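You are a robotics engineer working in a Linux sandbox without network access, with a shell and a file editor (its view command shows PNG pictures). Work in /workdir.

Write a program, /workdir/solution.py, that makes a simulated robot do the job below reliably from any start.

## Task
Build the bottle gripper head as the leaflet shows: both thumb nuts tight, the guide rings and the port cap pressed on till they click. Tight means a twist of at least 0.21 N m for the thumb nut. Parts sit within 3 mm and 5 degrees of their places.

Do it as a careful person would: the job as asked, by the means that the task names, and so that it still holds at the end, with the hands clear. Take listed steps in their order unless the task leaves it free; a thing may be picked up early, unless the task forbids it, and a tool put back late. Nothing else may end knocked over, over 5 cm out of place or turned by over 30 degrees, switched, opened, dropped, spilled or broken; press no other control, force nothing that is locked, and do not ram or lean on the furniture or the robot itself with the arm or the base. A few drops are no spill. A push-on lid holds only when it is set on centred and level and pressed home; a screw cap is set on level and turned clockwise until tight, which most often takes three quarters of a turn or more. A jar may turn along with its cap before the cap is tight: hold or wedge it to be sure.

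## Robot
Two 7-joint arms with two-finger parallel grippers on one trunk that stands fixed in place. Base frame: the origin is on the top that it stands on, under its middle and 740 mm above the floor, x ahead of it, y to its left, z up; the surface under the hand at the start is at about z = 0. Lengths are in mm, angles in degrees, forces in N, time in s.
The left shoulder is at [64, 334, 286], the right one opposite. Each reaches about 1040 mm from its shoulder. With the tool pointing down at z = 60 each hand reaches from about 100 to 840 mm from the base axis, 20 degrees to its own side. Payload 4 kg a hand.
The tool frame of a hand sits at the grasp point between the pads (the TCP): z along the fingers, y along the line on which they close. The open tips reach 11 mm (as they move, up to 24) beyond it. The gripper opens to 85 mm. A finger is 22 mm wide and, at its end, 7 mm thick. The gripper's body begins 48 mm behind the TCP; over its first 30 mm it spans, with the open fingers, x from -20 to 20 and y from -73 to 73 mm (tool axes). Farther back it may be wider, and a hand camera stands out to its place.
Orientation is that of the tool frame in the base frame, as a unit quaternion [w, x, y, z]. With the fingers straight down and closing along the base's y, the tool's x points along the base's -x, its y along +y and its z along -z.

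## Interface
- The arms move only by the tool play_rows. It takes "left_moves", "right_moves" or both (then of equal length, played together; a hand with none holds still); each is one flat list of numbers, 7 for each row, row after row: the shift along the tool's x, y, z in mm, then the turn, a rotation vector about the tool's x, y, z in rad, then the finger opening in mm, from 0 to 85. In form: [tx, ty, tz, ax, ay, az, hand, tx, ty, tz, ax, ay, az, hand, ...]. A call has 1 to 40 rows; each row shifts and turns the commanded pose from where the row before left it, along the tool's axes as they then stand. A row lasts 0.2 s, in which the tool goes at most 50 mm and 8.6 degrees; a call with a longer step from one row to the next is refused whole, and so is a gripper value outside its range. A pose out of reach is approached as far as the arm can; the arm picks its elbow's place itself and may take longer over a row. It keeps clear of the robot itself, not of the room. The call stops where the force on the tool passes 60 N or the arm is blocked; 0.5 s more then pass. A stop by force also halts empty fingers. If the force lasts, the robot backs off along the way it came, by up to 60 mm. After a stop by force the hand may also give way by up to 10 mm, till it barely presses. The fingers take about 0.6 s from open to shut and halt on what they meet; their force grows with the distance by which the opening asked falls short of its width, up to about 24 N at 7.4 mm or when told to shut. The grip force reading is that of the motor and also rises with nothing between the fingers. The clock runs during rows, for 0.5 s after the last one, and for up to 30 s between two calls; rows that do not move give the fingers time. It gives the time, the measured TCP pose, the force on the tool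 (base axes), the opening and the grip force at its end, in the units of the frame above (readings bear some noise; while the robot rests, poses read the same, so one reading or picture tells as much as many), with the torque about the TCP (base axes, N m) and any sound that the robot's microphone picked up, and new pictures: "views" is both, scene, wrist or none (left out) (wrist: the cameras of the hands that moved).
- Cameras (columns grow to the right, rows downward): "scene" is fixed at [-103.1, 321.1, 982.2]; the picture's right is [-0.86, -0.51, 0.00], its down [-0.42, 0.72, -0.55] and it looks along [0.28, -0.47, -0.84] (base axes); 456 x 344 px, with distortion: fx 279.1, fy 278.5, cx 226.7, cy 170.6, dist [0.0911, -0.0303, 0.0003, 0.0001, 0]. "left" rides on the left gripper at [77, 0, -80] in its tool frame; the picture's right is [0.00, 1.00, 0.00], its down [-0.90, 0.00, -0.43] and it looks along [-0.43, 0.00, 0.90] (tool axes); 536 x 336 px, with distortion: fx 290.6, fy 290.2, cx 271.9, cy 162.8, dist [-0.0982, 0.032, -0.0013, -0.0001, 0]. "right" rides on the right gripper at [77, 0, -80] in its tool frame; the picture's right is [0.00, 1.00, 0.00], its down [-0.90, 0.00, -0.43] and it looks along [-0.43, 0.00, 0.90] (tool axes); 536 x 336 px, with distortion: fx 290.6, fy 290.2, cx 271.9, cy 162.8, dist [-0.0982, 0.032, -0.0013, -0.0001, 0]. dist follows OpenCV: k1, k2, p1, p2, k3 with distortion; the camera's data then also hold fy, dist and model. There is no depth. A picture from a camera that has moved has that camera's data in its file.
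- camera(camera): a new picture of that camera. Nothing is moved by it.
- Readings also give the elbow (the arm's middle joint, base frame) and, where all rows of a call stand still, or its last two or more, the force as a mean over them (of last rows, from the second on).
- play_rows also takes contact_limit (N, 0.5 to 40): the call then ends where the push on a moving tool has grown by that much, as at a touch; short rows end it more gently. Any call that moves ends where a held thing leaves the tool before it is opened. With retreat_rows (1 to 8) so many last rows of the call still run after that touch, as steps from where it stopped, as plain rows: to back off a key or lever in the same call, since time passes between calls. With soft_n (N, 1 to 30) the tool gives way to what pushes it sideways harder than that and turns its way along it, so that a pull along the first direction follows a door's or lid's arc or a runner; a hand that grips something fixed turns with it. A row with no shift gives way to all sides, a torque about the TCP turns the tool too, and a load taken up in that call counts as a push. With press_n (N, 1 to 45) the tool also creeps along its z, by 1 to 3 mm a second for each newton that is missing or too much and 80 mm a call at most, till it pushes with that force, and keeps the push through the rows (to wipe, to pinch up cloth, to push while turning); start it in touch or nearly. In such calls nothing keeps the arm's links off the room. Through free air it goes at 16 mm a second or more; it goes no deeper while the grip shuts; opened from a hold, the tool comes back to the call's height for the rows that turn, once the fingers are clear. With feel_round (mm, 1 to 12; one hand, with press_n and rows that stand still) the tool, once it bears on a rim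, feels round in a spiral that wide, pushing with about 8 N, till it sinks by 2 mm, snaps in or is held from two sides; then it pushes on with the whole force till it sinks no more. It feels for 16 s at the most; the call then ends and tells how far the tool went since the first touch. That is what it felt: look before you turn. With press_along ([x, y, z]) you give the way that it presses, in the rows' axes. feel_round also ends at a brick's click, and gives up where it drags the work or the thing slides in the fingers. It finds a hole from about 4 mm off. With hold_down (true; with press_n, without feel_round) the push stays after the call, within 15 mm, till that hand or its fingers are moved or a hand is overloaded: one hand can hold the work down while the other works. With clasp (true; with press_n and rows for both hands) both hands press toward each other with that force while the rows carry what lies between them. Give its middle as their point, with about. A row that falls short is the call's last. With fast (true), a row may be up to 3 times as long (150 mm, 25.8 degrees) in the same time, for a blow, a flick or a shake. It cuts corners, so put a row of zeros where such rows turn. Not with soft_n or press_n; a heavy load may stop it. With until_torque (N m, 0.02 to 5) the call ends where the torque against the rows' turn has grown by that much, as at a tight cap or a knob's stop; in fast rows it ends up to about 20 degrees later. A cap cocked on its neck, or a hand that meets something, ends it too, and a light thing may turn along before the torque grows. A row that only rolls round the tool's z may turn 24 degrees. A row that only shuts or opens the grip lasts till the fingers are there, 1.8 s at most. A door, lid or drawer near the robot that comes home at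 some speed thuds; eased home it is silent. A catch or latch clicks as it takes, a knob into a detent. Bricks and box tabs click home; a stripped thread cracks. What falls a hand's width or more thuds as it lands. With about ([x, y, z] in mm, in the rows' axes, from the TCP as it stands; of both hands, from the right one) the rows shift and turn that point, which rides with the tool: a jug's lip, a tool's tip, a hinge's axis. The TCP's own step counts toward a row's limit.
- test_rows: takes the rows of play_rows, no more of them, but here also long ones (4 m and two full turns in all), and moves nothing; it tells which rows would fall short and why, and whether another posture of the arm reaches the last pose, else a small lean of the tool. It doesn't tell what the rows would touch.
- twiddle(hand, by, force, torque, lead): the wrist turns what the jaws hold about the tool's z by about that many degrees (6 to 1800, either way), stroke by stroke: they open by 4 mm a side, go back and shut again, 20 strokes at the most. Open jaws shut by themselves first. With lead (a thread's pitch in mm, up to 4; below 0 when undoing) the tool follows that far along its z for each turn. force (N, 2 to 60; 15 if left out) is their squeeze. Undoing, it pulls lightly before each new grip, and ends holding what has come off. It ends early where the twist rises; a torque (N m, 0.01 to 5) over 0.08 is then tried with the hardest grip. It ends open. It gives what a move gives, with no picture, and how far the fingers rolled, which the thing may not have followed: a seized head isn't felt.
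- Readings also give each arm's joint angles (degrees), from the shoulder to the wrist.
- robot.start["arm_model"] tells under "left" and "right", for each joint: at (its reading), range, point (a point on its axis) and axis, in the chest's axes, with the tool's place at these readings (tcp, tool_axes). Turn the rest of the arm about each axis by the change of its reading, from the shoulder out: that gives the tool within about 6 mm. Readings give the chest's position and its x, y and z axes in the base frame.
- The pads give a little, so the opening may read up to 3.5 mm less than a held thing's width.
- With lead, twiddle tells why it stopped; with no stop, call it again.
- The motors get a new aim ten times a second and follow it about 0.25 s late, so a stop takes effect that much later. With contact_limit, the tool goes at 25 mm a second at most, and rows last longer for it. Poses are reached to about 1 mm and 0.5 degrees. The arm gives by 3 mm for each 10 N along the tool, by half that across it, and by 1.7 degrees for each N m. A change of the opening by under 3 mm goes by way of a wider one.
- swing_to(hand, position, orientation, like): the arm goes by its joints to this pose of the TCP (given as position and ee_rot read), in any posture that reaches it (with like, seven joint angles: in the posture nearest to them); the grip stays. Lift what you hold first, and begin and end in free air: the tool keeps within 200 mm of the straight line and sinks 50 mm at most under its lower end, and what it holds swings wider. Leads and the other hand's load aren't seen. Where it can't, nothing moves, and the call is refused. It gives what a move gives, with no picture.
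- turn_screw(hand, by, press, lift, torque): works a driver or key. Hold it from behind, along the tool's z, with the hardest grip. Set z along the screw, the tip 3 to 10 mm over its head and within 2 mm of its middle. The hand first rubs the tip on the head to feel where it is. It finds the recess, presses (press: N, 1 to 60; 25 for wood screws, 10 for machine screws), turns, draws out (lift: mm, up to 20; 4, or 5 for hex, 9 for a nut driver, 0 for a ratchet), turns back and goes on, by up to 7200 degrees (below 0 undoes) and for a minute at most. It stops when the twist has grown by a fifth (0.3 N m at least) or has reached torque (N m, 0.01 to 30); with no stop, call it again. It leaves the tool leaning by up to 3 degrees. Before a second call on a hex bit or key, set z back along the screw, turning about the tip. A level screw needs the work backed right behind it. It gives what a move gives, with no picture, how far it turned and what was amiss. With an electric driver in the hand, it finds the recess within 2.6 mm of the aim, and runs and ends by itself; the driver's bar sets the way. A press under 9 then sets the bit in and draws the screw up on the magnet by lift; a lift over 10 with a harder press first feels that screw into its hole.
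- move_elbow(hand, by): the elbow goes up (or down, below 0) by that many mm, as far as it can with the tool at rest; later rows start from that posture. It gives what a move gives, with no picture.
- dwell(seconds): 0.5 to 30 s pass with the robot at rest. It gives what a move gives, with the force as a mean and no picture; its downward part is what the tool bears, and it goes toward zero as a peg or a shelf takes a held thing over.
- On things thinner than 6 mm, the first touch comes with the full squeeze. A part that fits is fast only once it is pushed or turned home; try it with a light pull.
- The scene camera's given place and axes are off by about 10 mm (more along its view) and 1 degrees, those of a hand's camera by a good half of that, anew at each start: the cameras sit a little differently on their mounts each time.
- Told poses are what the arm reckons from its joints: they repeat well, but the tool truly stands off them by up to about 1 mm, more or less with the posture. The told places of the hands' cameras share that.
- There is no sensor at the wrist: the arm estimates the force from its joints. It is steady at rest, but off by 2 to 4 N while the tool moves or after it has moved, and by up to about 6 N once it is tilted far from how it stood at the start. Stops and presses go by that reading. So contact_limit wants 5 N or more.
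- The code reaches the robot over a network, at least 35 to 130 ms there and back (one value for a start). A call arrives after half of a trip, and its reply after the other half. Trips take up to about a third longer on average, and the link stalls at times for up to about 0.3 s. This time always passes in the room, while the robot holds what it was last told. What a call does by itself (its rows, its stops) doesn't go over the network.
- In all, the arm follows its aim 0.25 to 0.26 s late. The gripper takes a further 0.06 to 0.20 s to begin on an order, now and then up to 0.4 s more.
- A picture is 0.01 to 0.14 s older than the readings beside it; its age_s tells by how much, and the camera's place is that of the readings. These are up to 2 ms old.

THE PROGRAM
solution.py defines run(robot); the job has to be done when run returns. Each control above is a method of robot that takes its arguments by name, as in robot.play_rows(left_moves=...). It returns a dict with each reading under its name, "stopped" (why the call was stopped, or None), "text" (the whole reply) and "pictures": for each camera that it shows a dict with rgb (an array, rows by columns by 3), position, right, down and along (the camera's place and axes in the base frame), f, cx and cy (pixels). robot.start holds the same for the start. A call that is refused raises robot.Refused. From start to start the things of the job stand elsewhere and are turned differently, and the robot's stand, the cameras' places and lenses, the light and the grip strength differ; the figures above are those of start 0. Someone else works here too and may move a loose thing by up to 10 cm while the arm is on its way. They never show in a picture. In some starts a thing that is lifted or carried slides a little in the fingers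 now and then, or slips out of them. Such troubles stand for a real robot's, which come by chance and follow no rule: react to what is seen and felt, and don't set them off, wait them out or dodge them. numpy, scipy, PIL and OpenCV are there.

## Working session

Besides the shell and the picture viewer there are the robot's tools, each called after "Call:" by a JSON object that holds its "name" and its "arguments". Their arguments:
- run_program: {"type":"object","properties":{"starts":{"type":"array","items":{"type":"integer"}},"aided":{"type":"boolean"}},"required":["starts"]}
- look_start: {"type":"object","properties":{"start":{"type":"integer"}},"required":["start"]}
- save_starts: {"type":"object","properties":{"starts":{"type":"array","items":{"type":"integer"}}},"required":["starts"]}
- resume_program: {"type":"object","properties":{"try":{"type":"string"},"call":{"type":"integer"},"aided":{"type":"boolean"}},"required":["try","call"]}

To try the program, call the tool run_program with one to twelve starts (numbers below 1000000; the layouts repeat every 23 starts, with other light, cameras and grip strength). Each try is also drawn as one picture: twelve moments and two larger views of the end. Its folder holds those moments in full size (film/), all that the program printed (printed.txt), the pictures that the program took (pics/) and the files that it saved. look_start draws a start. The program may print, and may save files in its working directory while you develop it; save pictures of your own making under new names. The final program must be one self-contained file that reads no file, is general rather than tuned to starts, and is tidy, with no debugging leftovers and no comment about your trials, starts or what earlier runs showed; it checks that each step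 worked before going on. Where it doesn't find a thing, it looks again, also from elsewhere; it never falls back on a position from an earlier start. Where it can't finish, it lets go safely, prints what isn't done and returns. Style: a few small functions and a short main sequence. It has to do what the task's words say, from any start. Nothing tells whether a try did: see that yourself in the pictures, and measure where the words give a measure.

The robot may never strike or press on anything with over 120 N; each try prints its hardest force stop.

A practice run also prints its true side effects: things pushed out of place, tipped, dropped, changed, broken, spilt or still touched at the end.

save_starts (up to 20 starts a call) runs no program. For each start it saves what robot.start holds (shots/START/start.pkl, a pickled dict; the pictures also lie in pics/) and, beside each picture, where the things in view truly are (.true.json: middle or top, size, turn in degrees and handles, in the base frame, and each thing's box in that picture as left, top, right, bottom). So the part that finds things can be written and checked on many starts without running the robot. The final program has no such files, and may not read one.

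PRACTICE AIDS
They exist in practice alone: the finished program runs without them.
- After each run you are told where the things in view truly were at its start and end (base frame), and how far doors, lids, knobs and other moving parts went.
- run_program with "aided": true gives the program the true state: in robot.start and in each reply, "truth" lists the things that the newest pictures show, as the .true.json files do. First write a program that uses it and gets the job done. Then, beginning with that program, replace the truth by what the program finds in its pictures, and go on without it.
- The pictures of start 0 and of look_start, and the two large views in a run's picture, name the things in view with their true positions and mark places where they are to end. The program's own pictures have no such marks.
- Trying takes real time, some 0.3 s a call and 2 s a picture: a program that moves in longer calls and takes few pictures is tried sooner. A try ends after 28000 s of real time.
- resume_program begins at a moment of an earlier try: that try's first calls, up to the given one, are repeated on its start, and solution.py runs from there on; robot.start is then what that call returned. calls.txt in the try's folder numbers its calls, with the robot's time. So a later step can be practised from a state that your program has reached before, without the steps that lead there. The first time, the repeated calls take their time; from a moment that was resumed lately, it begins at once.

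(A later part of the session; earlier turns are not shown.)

View /workdir/view/scenes0.png

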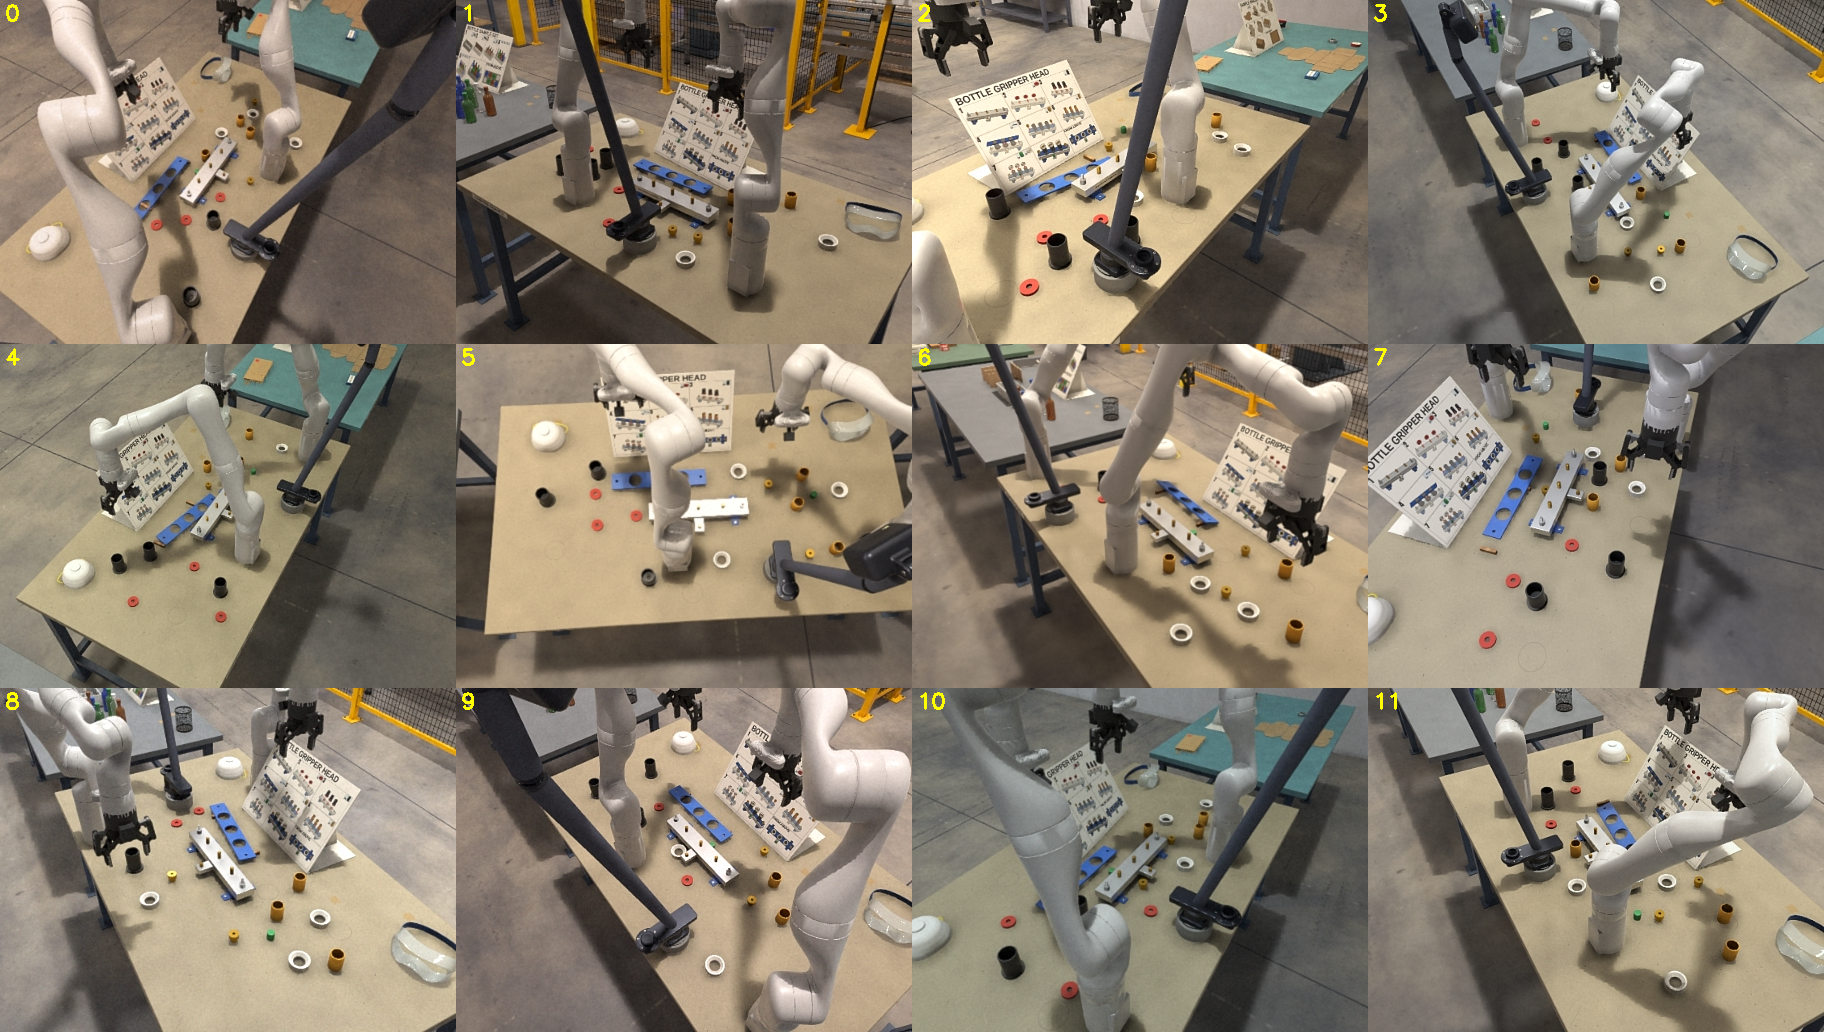

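View /workdir/view/scenes1.png

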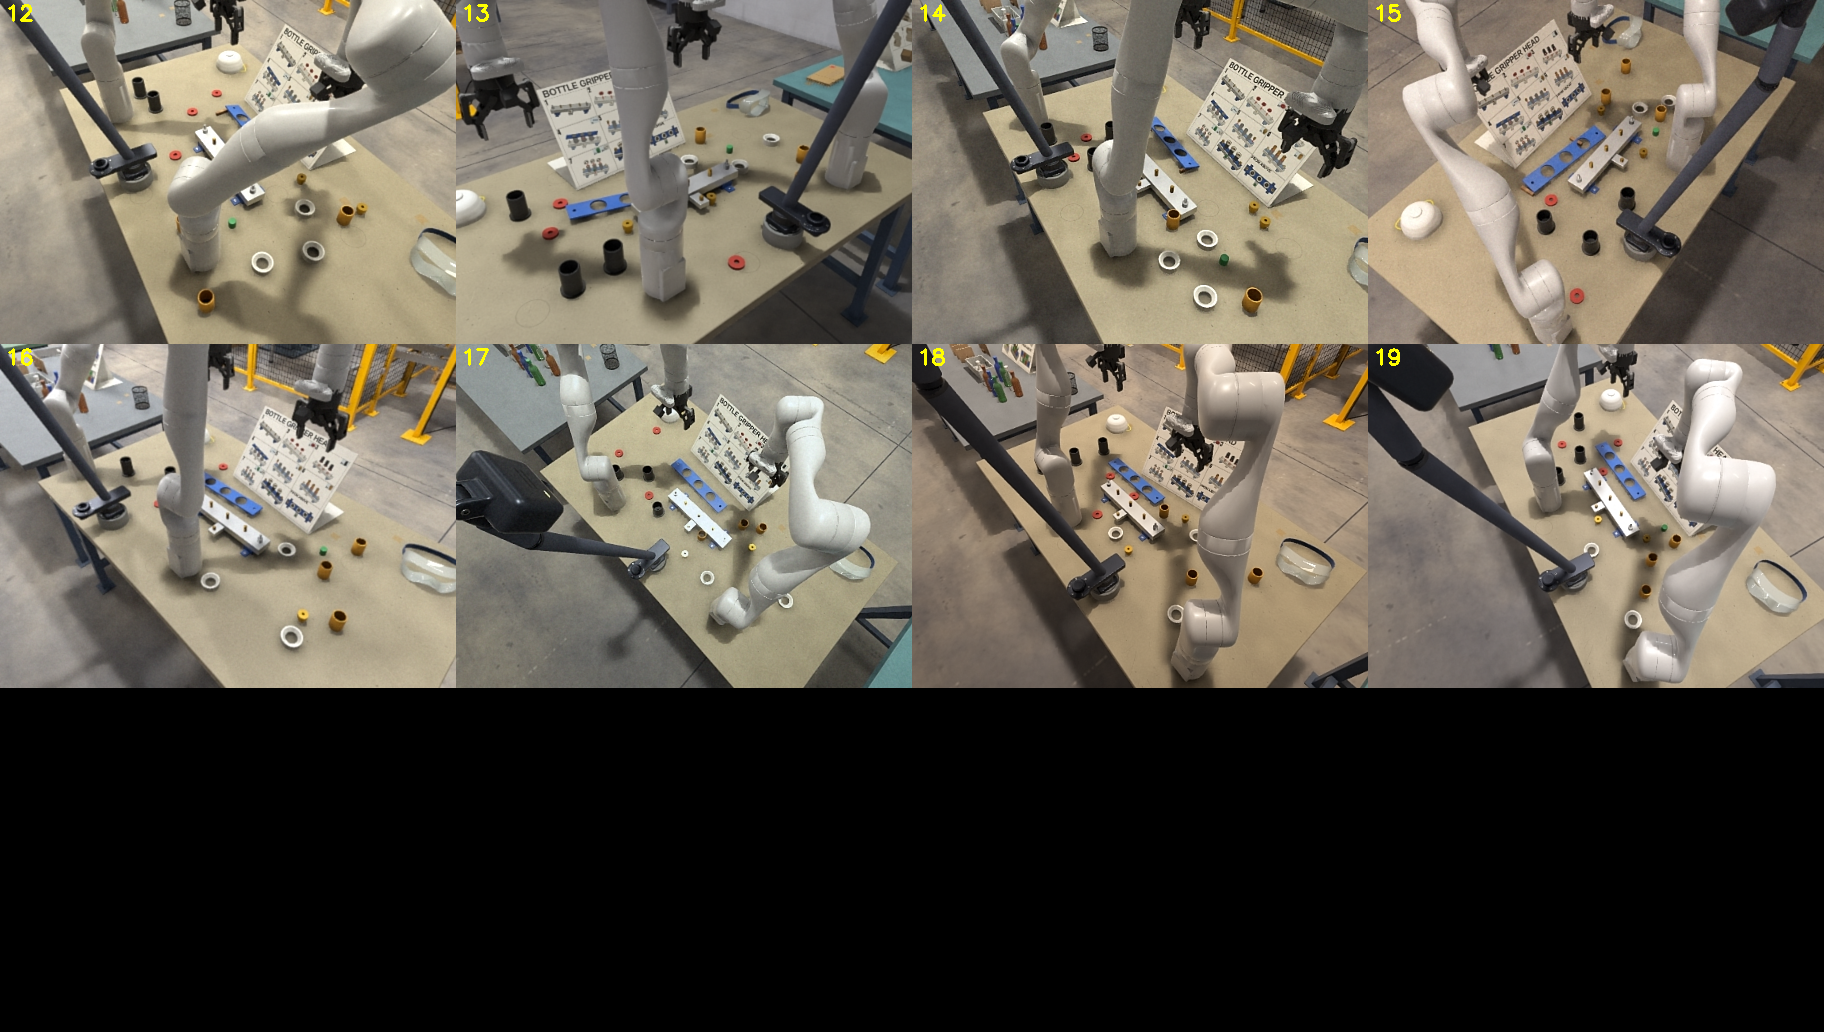

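Call:
{"name": "save_starts", "arguments": {"starts": [20,21,22,23,24,25,26,27,28,29,30,31,32,33,34,35,36,37,38,39]}}

```text
shots/20: start.pkl, pics/000_scene.true.json, pics/000_right.true.json, pics/000_left.true.json
shots/21: start.pkl, pics/000_scene.true.json, pics/000_right.true.json, pics/000_left.true.json
shots/22: start.pkl, pics/000_scene.true.json, pics/000_right.true.json, pics/000_left.true.json
shots/23: start.pkl, pics/000_scene.true.json, pics/000_right.true.json, pics/000_left.true.json
shots/24: start.pkl, pics/000_scene.true.json, pics/000_right.true.json, pics/000_left.true.json
shots/25: start.pkl, pics/000_scene.true.json, pics/000_right.true.json, pics/000_left.true.json
shots/26: start.pkl, pics/000_scene.true.json, pics/000_right.true.json, pics/000_left.true.json
shots/27: start.pkl, pics/000_scene.true.json, pics/000_right.true.json, pics/000_left.true.json
shots/28: start.pkl, pics/000_scene.true.json, pics/000_right.true.json, pics/000_left.true.json
shots/29: start.pkl, pics/000_scene.true.json, pics/000_right.true.json, pics/000_left.true.json
shots/30: start.pkl, pics/000_scene.true.json, pics/000_right.true.json, pics/000_left.true.json
shots/31: start.pkl, pics/000_scene.true.json, pics/000_right.true.json, pics/000_left.true.json
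shots/32: start.pkl, pics/000_scene.true.json, pics/000_right.true.json, pics/000_left.true.json
shots/33: start.pkl, pics/000_scene.true.json, pics/000_right.true.json, pics/000_left.true.json
shots/34: start.pkl, pics/000_scene.true.json, pics/000_right.true.json, pics/000_left.true.json
shots/35: start.pkl, pics/000_scene.true.json, pics/000_right.true.json, pics/000_left.true.json
shots/36: start.pkl, pics/000_scene.true.json, pics/000_right.true.json, pics/000_left.true.json
shots/37: start.pkl, pics/000_scene.true.json, pics/000_right.true.json, pics/000_left.true.json
shots/38: start.pkl, pics/000_scene.true.json, pics/000_right.true.json, pics/000_left.true.json
shots/39: start.pkl, pics/000_scene.true.json, pics/000_right.true.json, pics/000_left.true.json
```

```bash
cd /workdir; python3 -c "
import json,pickle
for s in list(range(20,32)):
    t=json.load(open(f'/workdir/shots/{s}/pics/000_scene.true.json'))['things']
    d=pickle.load(open(f'shots/{s}/start.pkl','rb'))
    print(s,d['pictures']['scene']['position'],d['left_position'], d['right_position'])
    for n in sorted(set(x['name'] for x in t)):
        print('   ',n,[tuple(int(v) for v in x['centre'][:2])+((x['tilt'],x['yaw'],x['foot_top_z']) if n=='clamp plate' else ()) for x in t if x['name']==n])
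"
python3 -c "
import pickle, numpy as np, cv2, json
ims=[]
for s in [20,21,22,23,24,25,30,31]:
    d=pickle.load(open(f'shots/{s}/start.pkl','rb'))
    im=d['pictures']['scene']['rgb'][:,:,::-1].copy()
    cv2.putText(im,str(s),(5,20),0,0.7,(0,255,255),2)
    ims.append(im)
cv2.imwrite(f'view/scenes2.png',np.vstack([np.hstack(ims[i*4:i*4+4]) for i in range(2)]))
"; python3 -c "import scipy,cv2,numpy;print(scipy.__version__,cv2.__version__,numpy.__version__)"; python3 -c "import matplotlib"; which gcc g++ cc
```

```text
20 [ -67.3   50.9 1229.2] [411.6, 473.0, 365.8] [375.0, -23.5, 342.6]
    buffer ring [(175, 596), (279, 264), (414, 381)]
    clamp plate [(359, 135, 13, -89.0, [0.0, 29.0])]
    gripper bell [(68, 466), (170, 315), (306, 448)]
    guide ring [(380, -206), (130, -97), (374, -462)]
    port cap [(315, -147)]
    rubber liner [(167, -328), (347, -77), (250, -234)]
    thumb nut [(47, -185), (87, 41)]
21 [-244.3 1291.   822.3] [421.4, 478.2, 377.9] [371.1, 59.9, 334.9]
    buffer ring [(176, 356), (180, 647), (383, 526)]
    clamp plate [(390, 330, 0, -90.0, [14.0, 20.0])]
    gripper bell [(186, 443), (389, 666), (281, 568)]
    guide ring [(336, -10), (392, -125), (124, -154)]
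    port cap [(308, -233)]
    rubber liner [(379, -204), (176, 148), (211, -3)]
    thumb nut [(415, 54), (304, -89)]
22 [-439.7  606.2 1150.5] [408.7, 211.7, 297.5] [433.4, -153.0, 313.7]
    buffer ring [(314, 387), (284, 75), (182, 352)]
    clamp plate [(292, 53, 0, -92.0, [14.0, 20.0])]
    gripper bell [(58, -110), (107, 221), (64, 96)]
    guide ring [(-65, -356), (342, -412), (266, -519)]
    leaflet [(485, -48)]
    port cap [(252, -153)]
    rubber liner [(120, -527), (-13, -169)]
    thumb nut [(303, -306), (224, -306)]
23 [-235.2  390.3  842.7] [459.1, -22.7, 378.2] [398.9, -483.3, 319.9]
    buffer ring [(173, -122), (313, 92), (231, 23)]
    clamp plate [(396, -27, 13, -90.0, [0.0, 30.0])]
    gripper bell [(343, 217), (65, 225), (138, -18)]
    guide ring [(267, -574), (334, -398), (28, -511)]
    port cap [(310, -168)]
    rubber liner [(321, -248), (291, -495), (219, -454)]
    thumb nut [(104, -238), (298, -648)]
24 [-345.7 -330.  1048.1] [452.4, 434.3, 349.5] [457.4, -46.3, 271.1]
    buffer ring [(11, 143), (168, 255), (310, 569)]
    clamp plate [(344, 159, 0, -89.0, [14.0, 20.0])]
    gripper bell [(175, 398), (265, 418)]
    guide ring [(20, -157), (323, -181), (343, -439)]
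    leaflet [(526, 128)]
    port cap [(410, -155)]
    rubber liner [(351, -102), (456, -261), (213, -193)]
    thumb nut [(93, -50), (113, -131)]
25 [ -787.4 -1389.4  1154.2] [458.4, -31.1, 378.2] [431.8, -552.2, 310.3]
    buffer ring [(216, 30), (150, -104)]
    clamp plate [(350, -179, 3, -100.0, [0.0, 22.0])]
    gripper bell [(42, -97), (130, 53), (389, 44)]
    guide ring [(15, -659), (119, -692)]
    leaflet [(538, -212)]
    port cap [(428, -512)]
    rubber liner [(180, -772), (197, -382), (351, -672)]
    safety goggles [(580, -850)]
    thumb nut [(381, -381), (118, -495)]
26 [-119.2  451.9  959.7] [440.8, 131.4, 270.5] [417.5, -193.2, 356.1]
    buffer ring [(179, 398), (323, -39)]
    clamp plate [(404, 22, 0, -91.0, [14.0, 20.0])]
    gripper bell [(172, -55), (209, 157), (64, 115)]
    guide ring [(117, -239), (217, -579), (257, -305)]
    leaflet [(555, -15)]
    port cap [(416, -347)]
    rubber liner [(18, -476), (378, -212), (373, -494)]
    thumb nut [(192, -419), (304, -471)]
27 [-288.7 -624.   693. ] [426.3, 459.7, 315.9] [374.9, 31.3, 295.1]
    buffer ring [(329, 718), (16, 621), (210, 480)]
    clamp plate [(352, 285, 11, -102.0, [0.0, 29.0])]
    gripper bell [(68, 530), (390, 517), (463, 621)]
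    guide ring [(429, -205), (150, 83), (185, -307)]
    leaflet [(592, 226)]
    rubber liner [(311, -107), (434, -14), (365, -314)]
    thumb nut [(372, 84), (135, 209)]
28 [-382.8 1080.  1187.7] [449.2, 603.8, 303.1] [374.9, 25.4, 278.9]
    buffer ring [(214, 464), (302, 603), (188, 597)]
    clamp plate [(340, 380, 0, -90.0, [14.0, 20.0])]
    dust mask [(530, 770)]
    gripper bell [(-5, 426), (380, 592), (290, 769)]
    guide ring [(353, 99), (263, -238), (41, 183)]
    port cap [(251, -151)]
    rubber liner [(323, -119), (56, -193), (216, -86)]
    thumb nut [(297, 1)]
29 [   40.7 -1051.9   881.6] [539.4, -68.5, 285.2] [326.7, -474.2, 375.9]
    buffer ring [(374, 185), (178, 21)]
    clamp plate [(418, -160, 19, -94.0, [0.0, 32.0])]
    gripper bell [(270, -9), (331, 100), (221, 93)]
    guide ring [(193, -535), (40, -652), (234, -682)]
    leaflet [(591, -376)]
    port cap [(320, -335)]
    rubber liner [(160, -427), (274, -798), (430, -623)]
    thumb nut [(230, -600), (400, -493)]
30 [1103.1  497.8  842.7] [467.1, 278.0, 356.4] [362.8, -98.7, 354.1]
    buffer ring [(569, 132), (722, 15), (883, 22)]
    clamp plate [(443, -102, 4, 179.0, [0.0, 29.0])]
    gripper bell [(294, 138), (608, 274), (757, 99)]
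    guide ring [(190, 83), (306, 268), (123, 255)]
    leaflet [(468, -297)]
    port cap [(97, -129)]
    rubber liner [(412, 150), (222, 191)]
    thumb nut [(406, -10), (178, -135)]
31 [1114.  -291.   812.1] [491.6, 232.3, 305.4] [499.0, -335.4, 305.5]
    buffer ring [(211, 90), (115, -62), (82, 42)]
    clamp plate [(255, 85, 0, -9.0, [14.0, 20.0])]
    gripper bell [(272, -273), (-124, -169)]
    guide ring [(441, -284), (731, 110), (824, -24)]
    leaflet [(344, 290)]
    port cap [(718, -42)]
    rubber liner [(594, 135), (872, 53), (662, 13)]
    thumb nut [(678, -134), (381, -188)]
1.16.1 4.12.0 2.3.5Traceback (most recent call last):
  File "<string>", line 1, in <module>
    import matplotlib
ModuleNotFoundError: No module named 'matplotlib'
which: no gcc in (/usr/local/sbin:/usr/local/bin:/usr/sbin:/usr/bin:/sbin:/bin)
which: no g++ in (/usr/local/sbin:/usr/local/bin:/usr/sbin:/usr/bin:/sbin:/bin)
which: no cc in (/usr/local/sbin:/usr/local/bin:/usr/sbin:/usr/bin:/sbin:/bin)
```

View /workdir/view/scenes2.png

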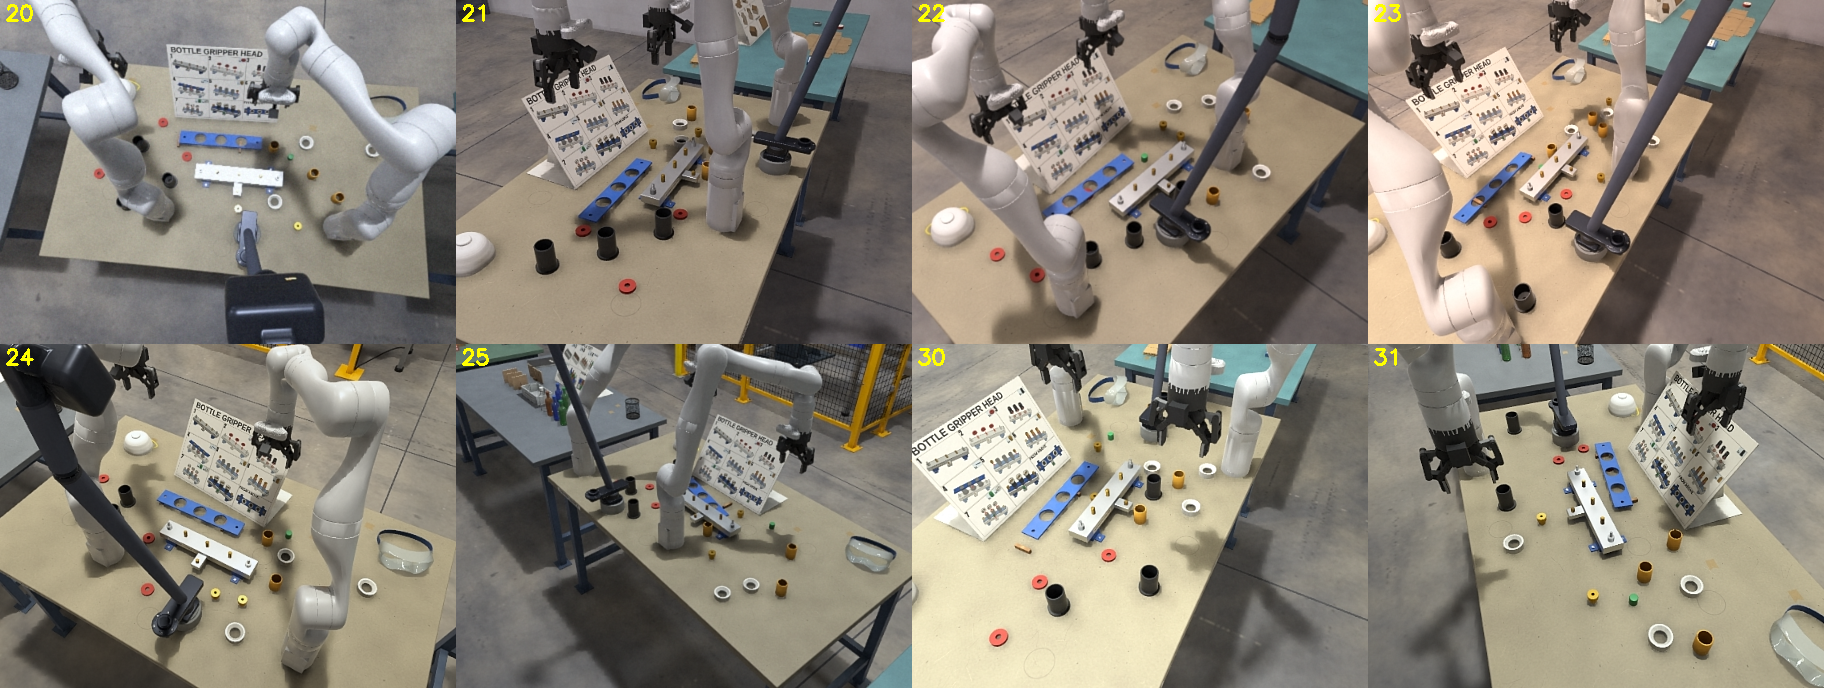

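```bash
cd /workdir; cat > dev/plib.py <<'EOF'
import numpy as np, cv2, pickle, time
from scipy.spatial.transform import Rotation as Rot

CAM_AT = np.array([77.0, 0.0, -80.0])
def quat_to_R(q): return Rot.from_quat([q[1], q[2], q[3], q[0]]).as_matrix()
def R_to_quat(R):
    x, y, z, w = Rot.from_matrix(R).as_quat(); return [float(w), float(x), float(y), float(z)]
def down(yaw=0.0, pitch=0.0):
    """tool down; camera looks toward heading yaw; pitch leans fingers forward"""
    return (Rot.from_euler('z', yaw, degrees=True) * Rot.from_euler('y', 180 - pitch, degrees=True)).as_matrix()

class Arm:
    def __init__(s, robot, side):
        s.r, s.side = robot, side
        s.take(robot.start); s.p = s.mp.copy(); s.R = s.mR.copy(); s.g = 85.0
    def take(s, d):
        s.last = d
        s.mp = np.array(d[s.side + '_position'], float); s.mR = quat_to_R(d[s.side + '_ee_rot'])
        s.w = d[s.side + '_grip_width']; s.f = np.array(d[s.side + '_ft_force'])
    def rows(s, p, R, g, step=45, turn=8):
        rv = Rot.from_matrix(s.R.T @ R).as_rotvec()
        n = max(1, int(np.ceil(max(np.linalg.norm(p - s.p) / step, np.degrees(np.linalg.norm(rv)) / turn))))
        out = []; Rc = s.R
        for i in range(n):
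            out.append(list(Rc.T @ (p - s.p) / n) + list(rv / n) + [g])
            Rc = Rc @ Rot.from_rotvec(rv / n).as_matrix()
        return out
    def play(s, rows, **kw):
        d = s.r.play_rows(**{s.side + '_moves': [float(v) for r in rows for v in r]}, **kw)
        s.take(d); return d
    def go(s, p=None, R=None, g=None, step=45, turn=8, hold=0, **kw):
        p = s.p if p is None else np.array(p, float); R = s.R if R is None else R; g = s.g if g is None else g
        rows = s.rows(p, R, g, step, turn) + [[0] * 6 + [g]] * hold
        for i in range(0, len(rows), 40):
            d = s.play(rows[i:i + 40], **kw)
            if d['stopped']: break
        s.g = g
        if d['stopped']: s.p, s.R = s.mp.copy(), s.mR.copy()
        else: s.p, s.R = p, R
        return d
    def cam_to(s, cam, yaw, pitch, **kw):
        R = down(yaw, pitch); return s.go(np.array(cam) - R @ CAM_AT, R, **kw)
    def shot(s, name=None):
        d = s.r.camera(camera=s.side); pic = d['pictures'][s.side]
        if name:
            pickle.dump(dict(pic=pic, p=s.mp, R=s.mR, truth=d.get('truth')), open(name + '.pkl', 'wb'))
        return pic
EOF
cat > dev/probe1.py <<'EOF'
def run(robot):
    L = Arm(robot, 'left'); R = Arm(robot, 'right')
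    print(robot.start.keys())
    print(robot.start.get('truth'))
    d = R.go([400, -450, 350]); print(d['text'])
    L.go([300, 164, 330])
    i = 0
    for cam, yaw, pitch in [((260, -15, 330), 0, 30), ((360, 105, 300), 0, 30), ((360, -15, 300), 0, 30), ((360, -135, 300), 0, 30),
                            ((330, -135, 230), 0, 30), ((330, -15, 230), 0, 30), ((330, 105, 230), 0, 30)]:
        d = L.cam_to(cam, yaw, pitch); print(d['text'], L.p)
        L.shot(f'leaf{i}'); i += 1
    L.go([300, 100, 250], down())
    i = 0
    for p in [(300, 0, 250), (300, -100, 150), (300, 0, 150), (300, 100, 150), (200, -100, 200)]:
        d = L.go(p, down()); print(d['text'], L.p)
        L.shot(f'top{i}'); i += 1
EOF
cat dev/plib.py dev/probe1.py > solution.py
```

```text
(no output)
```

Call:
{"name": "run_program", "arguments": {"starts": [3], "aided": true}}

```text
start 3: the program ran to its end; ended at 29 s after 27 calls; force stops 0; side effects: none; picture: runs/004_start3/film.png
truly, at the start (base frame, mm): buffer ring middle [180.0, 265.0, 4.0], turned 107.0 degrees; gripper bell middle [172.0, -55.0, 35.0], turned -14.0 degrees; rubber liner middle [18.0, -476.0, 26.0], turned -127.0 degrees; buffer ring middle [179.0, 398.0, 4.0], turned 176.0 degrees; gripper bell middle [209.0, 157.0, 35.0], turned -178.0 degrees; rubber liner middle [378.0, -212.0, 26.0], turned -90.0 degrees; buffer ring middle [323.0, -39.0, 4.0], turned 70.0 degrees; gripper bell middle [64.0, 115.0, 35.0], turned 53.0 degrees; rubber liner middle [373.0, -494.0, 26.0], turned 148.0 degrees; clamp plate middle [404.0, 22.0, 17.0], turned -91.0 degrees; guide ring middle [217.0, -579.0, 10.0], turned -96.0 degrees; guide ring middle [257.0, -305.0, 10.0], turned -104.0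 degrees; thumb nut middle [192.0, -419.0, 14.0], turned 143.0 degrees; thumb nut middle [304.0, -471.0, 14.0], turned -156.0 degrees; port cap middle [416.0, -347.0, 12.0], turned 169.0 degrees; leaflet middle [555.0, -15.0, 133.0], turned -88.0 degrees
truly, at the end (base frame, mm): buffer ring middle [180.0, 265.0, 4.0], turned 107.0 degrees; gripper bell middle [172.0, -55.0, 35.0], turned -14.0 degrees; rubber liner middle [18.0, -476.0, 26.0], turned -127.0 degrees; buffer ring middle [179.0, 398.0, 4.0], turned 176.0 degrees; gripper bell middle [209.0, 157.0, 35.0], turned -178.0 degrees; rubber liner middle [378.0, -212.0, 26.0], turned -90.0 degrees; buffer ring middle [323.0, -39.0, 4.0], turned 70.0 degrees; gripper bell middle [64.0, 115.0, 35.0], turned 53.0 degrees; rubber liner middle [373.0, -494.0, 26.0], turned 148.0 degrees; clamp plate middle [404.0, 22.0, 17.0], turned -91.0 degrees; guide ring middle [117.0, -239.0, 10.0], turned -169.0 degrees; guide ring middle [217.0, -579.0, 10.0], turned -96.0 degrees; guide ring middle [257.0, -305.0, 10.0], turned -104.0 degrees; thumb nut middle [192.0, -419.0, 14.0], turned 143.0 degrees; thumb nut middle [304.0, -471.0, 14.0], turned -156.0 degrees; port cap middle [416.0, -347.0, 12.0], turned 169.0 degrees
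1.1, 678.1]
left joints allow a turn about the tool's z of: [110.0, -340.0]
chest position: [0.2, -0.3, 285.9]
chest axes: [[1.0, 0.0, 0.0], [0.0, 1.0, 0.0], [0.0, 0.0, 1.0]] [ 300. -100.  150.]
t: 24.5
left_position: [300.3, 0.2, 150.1]
left_ee_rot: [0.001, 0.002, 1.0, 0.001]
left_ft_force: [0.6, -0.8, -0.7]
left_ft_torque: [0.07, 0.02, 0.03]
left_grip_width: 85.2
left_finger_force: 0.1
left_joint angles: [26.0, 30.3, -39.8, 106.4, 24.3, 52.0, 102.8]
left_elbow: [250.9, 245.0, 650.9]
right_position: [400.2, -448.7, 349.6]
right_ee_rot: [0.0, 0.0, 1.0, 0.0]
right_ft_force: [0.3, -0.5, -1.0]
right_ft_torque: [0.16, 0.02, -0.06]
right_grip_width: 85.2
right_finger_force: 0.1
right_joint angles: [-75.7, 22.2, -79.7, 89.9, 21.9, 86.2, 175.2]
right_elbow: [88.0, -481.1, 678.1]
left joints allow a turn about the tool's z of: [110.0, -360.0]
chest position: [0.2, -0.3, 285.9]
chest axes: [[1.0, 0.0, 0.0], [0.0, 1.0, 0.0], [0.0, 0.0, 1.0]] [300.   0. 150.]
t: 25.8
left_position: [300.1, 100.0, 149.8]
left_ee_rot: [0.002, 0.002, 1.0, -0.001]
left_ft_force: [-0.8, -1.2, 0.9]
left_ft_torque: [0.1, -0.22, 0.0]
left_grip_width: 85.2
left_finger_force: 0.0
left_joint angles: [10.8, 21.7, -42.0, 119.8, 20.5, 45.3, 114.8]
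left_elbow: [210.9, 308.0, 678.1]
right_position: [400.2, -448.6, 349.5]
right_ee_rot: [0.0, 0.0, 1.0, 0.0]
right_ft_force: [0.9, -1.3, -1.0]
right_ft_torque: [0.23, 0.06, 0.0]
right_grip_width: 85.2
right_finger_force: 0.1
right_joint angles: [-75.7, 22.2, -79.7, 89.9, 21.9, 86.2, 175.2]
right_elbow: [88.0, -481.1, 678.1]
left joints allow a turn about the tool's z of: [120.0, -360.0]
chest position: [0.2, -0.3, 285.9]
chest axes: [[1.0, 0.0, 0.0], [0.0, 1.0, 0.0], [0.0, 0.0, 1.0]] [300. 100. 150.]
t: 28.5
left_position: [199.8, -99.2, 199.6]
left_ee_rot: [0.001, 0.001, 1.0, 0.0]
left_ft_force: [-0.5, -0.9, 0.5]
left_ft_torque: [0.14, -0.08, 0.09]
left_grip_width: 85.2
left_finger_force: 0.0
left_joint angles: [45.0, 31.4, -41.3, 93.7, 22.7, 63.6, 87.7]
left_elbow: [217.0, 182.0, 646.9]
right_position: [400.2, -448.6, 349.6]
right_ee_rot: [0.0, 0.0, 1.0, 0.0]
right_ft_force: [0.6, -1.7, -2.3]
right_ft_torque: [0.23, 0.02, 0.06]
right_grip_width: 85.2
right_finger_force: 0.1
right_joint angles: [-75.6, 22.2, -79.7, 89.9, 21.9, 86.2, 175.2]
right_elbow: [88.0, -481.1, 678.1]
left joints allow a turn about the tool's z of: [130.0, -320.0]
chest position: [0.2, -0.3, 285.9]
chest axes: [[1.0, 0.0, 0.0], [0.0, 1.0, 0.0], [0.0, 0.0, 1.0]] [ 200. -100.  200.]
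```

```bash
cd /workdir; ls -R runs/004_start3 | head -80; cat runs/004_start3/calls.txt | cut -c1-200 | head -30; head -c 2500 runs/004_start3/printed.txt; cat > dev/mont.py <<'EOF'
import sys, cv2, numpy as np, pickle, glob
def load(f):
    if f.endswith('.pkl'):
        return pickle.load(open(f,'rb'))['pic']['rgb'][:,:,::-1].copy()
    return cv2.imread(f)
def mont(out, files, cols=3, scale=1.0, rot=False):
    ims=[]
    for f in files:
        im=load(f)
        if rot: im=im[::-1,::-1].copy()
        im=cv2.resize(im,(int(536*scale),int(336*scale)),interpolation=cv2.INTER_CUBIC)
        cv2.putText(im,f.split('/')[-1].split('.')[0],(3,14),0,0.5,(0,0,255),1)
        ims.append(im)
    while len(ims)%cols: ims.append(np.zeros_like(ims[0]))
    cv2.imwrite(out,np.vstack([np.hstack(ims[i:i+cols]) for i in range(0,len(ims),cols)]))
if __name__=='__main__':
    mont(sys.argv[1], sys.argv[5:], int(sys.argv[2]), float(sys.argv[3]), sys.argv[4]=='r')
EOF
python3 dev/mont.py view/a.png 2 1.7 r runs/004_start3/leaf[0-3].pkl;python3 dev/mont.py view/b.png 2 1.7 r runs/004_start3/leaf[4-6].pkl; python3 dev/mont.py view/c.png 2 1.7 r runs/004_start3/top[0-3].pkl
```

```text
runs/004_start3:
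calls.txt
film
film.png
leaf0.pkl
leaf1.pkl
leaf2.pkl
leaf3.pkl
leaf4.pkl
leaf5.pkl
leaf6.pkl
pics
printed.txt
solution.py
top0.pkl
top1.pkl
top2.pkl
top3.pkl
top4.pkl

runs/004_start3/film:
00_0s.png
01_5s.png
02_5s.png
03_11s.png
04_11s.png
05_16s.png
06_16s.png
07_22s.png
08_22s.png
09_28s.png
10_28s.png
11_29s.png

runs/004_start3/pics:
000_left.json
000_left.png
000_right.json
000_right.png
000_scene.json
000_scene.png
005_left.json
005_left.png
007_left.json
007_left.png
009_left.json
009_left.png
012_left.json
012_left.png
014_left.json
014_left.png
016_left.json
016_left.png
019_left.json
019_left.png
022_left.json
022_left.png
025_left.json
025_left.png
027_left.json
027_left.png
029_left.json
029_left.png
032_left.json
032_left.png
1 2.6 s play_rows
2 3.8 s play_rows
3 5.5 s play_rows
4 5.6 s camera
5 7.7 s play_rows
6 7.8 s camera
7 9.8 s play_rows
8 9.9 s camera
9 11.2 s play_rows
10 11.3 s camera
11 13.1 s play_rows
12 13.2 s camera
13 14.4 s play_rows
14 14.5 s camera
15 16.5 s play_rows
16 16.6 s camera
17 18.9 s play_rows
18 20.2 s play_rows
19 20.3 s camera
20 22.4 s play_rows
21 22.5 s camera
22 24.5 s play_rows
23 24.6 s camera
24 25.8 s play_rows
25 25.9 s camera
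26 28.5 s play_rows
27 28.6 s camera
dict_keys(['stopped', 'text', 't', 'left_position', 'left_ee_rot', 'left_ft_force', 'left_ft_torque', 'left_grip_width', 'left_finger_force', 'left_joint angles', 'left_elbow', 'right_position', 'right_ee_rot', 'right_ft_force', 'right_ft_torque', 'right_grip_width', 'right_finger_force', 'right_joint angles', 'right_elbow', 'chest position', 'chest axes', 'truth', 'pictures', 'arm_model'])
[{'name': 'buffer ring', 'centre': [180.0, 265.0, 4.0], 'size': [40.0, 38.0, 8.0], 'yaw': 107.0, 'tilt': 0, 'foot_top_z': [0.0, 8.0]}, {'name': 'gripper bell', 'centre': [172.0, -55.0, 35.0], 'size': [55.0, 55.0, 70.0], 'yaw': -14.0, 'tilt': 0, 'foot_top_z': [0.0, 70.0]}, {'name': 'rubber liner', 'centre': [18.0, -476.0, 26.0], 'size': [37.0, 37.0, 51.0], 'yaw': -127.0, 'tilt': 0, 'foot_top_z': [0.0, 51.0]}, {'name': 'buffer ring', 'centre': [179.0, 398.0, 4.0], 'size': [40.0, 38.0, 8.0], 'yaw': 176.0, 'tilt': 0, 'foot_top_z': [0.0, 8.0]}, {'name': 'gripper bell', 'centre': [209.0, 157.0, 35.0], 'size': [55.0, 55.0, 70.0], 'yaw': -178.0, 'tilt': 0, 'foot_top_z': [0.0, 70.0]}, {'name': 'rubber liner', 'centre': [378.0, -212.0, 26.0], 'size': [37.0, 37.0, 51.0], 'yaw': -90.0, 'tilt': 0, 'foot_top_z': [0.0, 51.0]}, {'name': 'buffer ring', 'centre': [323.0, -39.0, 4.0], 'size': [40.0, 38.0, 8.0], 'yaw': 70.0, 'tilt': 0, 'foot_top_z': [0.0, 8.0]}, {'name': 'gripper bell', 'centre': [64.0, 115.0, 35.0], 'size': [55.0, 55.0, 70.0], 'yaw': 53.0, 'tilt': 0, 'foot_top_z': [0.0, 70.0]}, {'name': 'rubber liner', 'centre': [373.0, -494.0, 26.0], 'size': [37.0, 37.0, 51.0], 'yaw': 148.0, 'tilt': 0, 'foot_top_z': [0.0, 51.0]}, {'name': 'clamp plate', 'centre': [404.0, 22.0, 17.0], 'size': [330.0, 58.0, 6.0], 'yaw': -91.0, 'tilt': 0, 'foot_top_z': [14.0, 20.0]}, {'name':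 'guide ring', 'centre': [217.0, -579.0, 10.0], 'size': [55.0, 55.0, 20.0], 'yaw': -96.0, 'tilt': 0, 'foot_top_z': [0.0, 20.0]}, {'name': 'guide ring', 'centre': [257.0, -305.0, 10.0], 'size': [55.0, 55.0, 20.0], 'yaw': -104.0, 'tilt': 0, 'foot_top_z': [0.0, 20.0]}, {'name': 'thumb nut', 'centre': [192.0, -419.0, 14.0], 'size': [28.0, 28.0, 28.0], 'yaw': 143.0, 'tilt': 0, 'foot_top_z': [0.0, 28.0]}, {'name': 'thumb nut', 'centre': [304.0, -471.0, 14.0], 'size': [28.0, 28.0, 28.0], 'yaw': -156.0, 'tilt': 0, 'foot_top_z': [0.0, 28.0]}, {'name': 'port cap', 'centre': [416.0, -347.0, 12.0], 'size': [22.0, 22.0, 24.0], 'yaw': 169.0, 'tilt': 0, 'foot_top_z': [0.0, 24.0]}, {'name': 'leaflet', 'centre': [555.0, -15.0, 133.0], '
```

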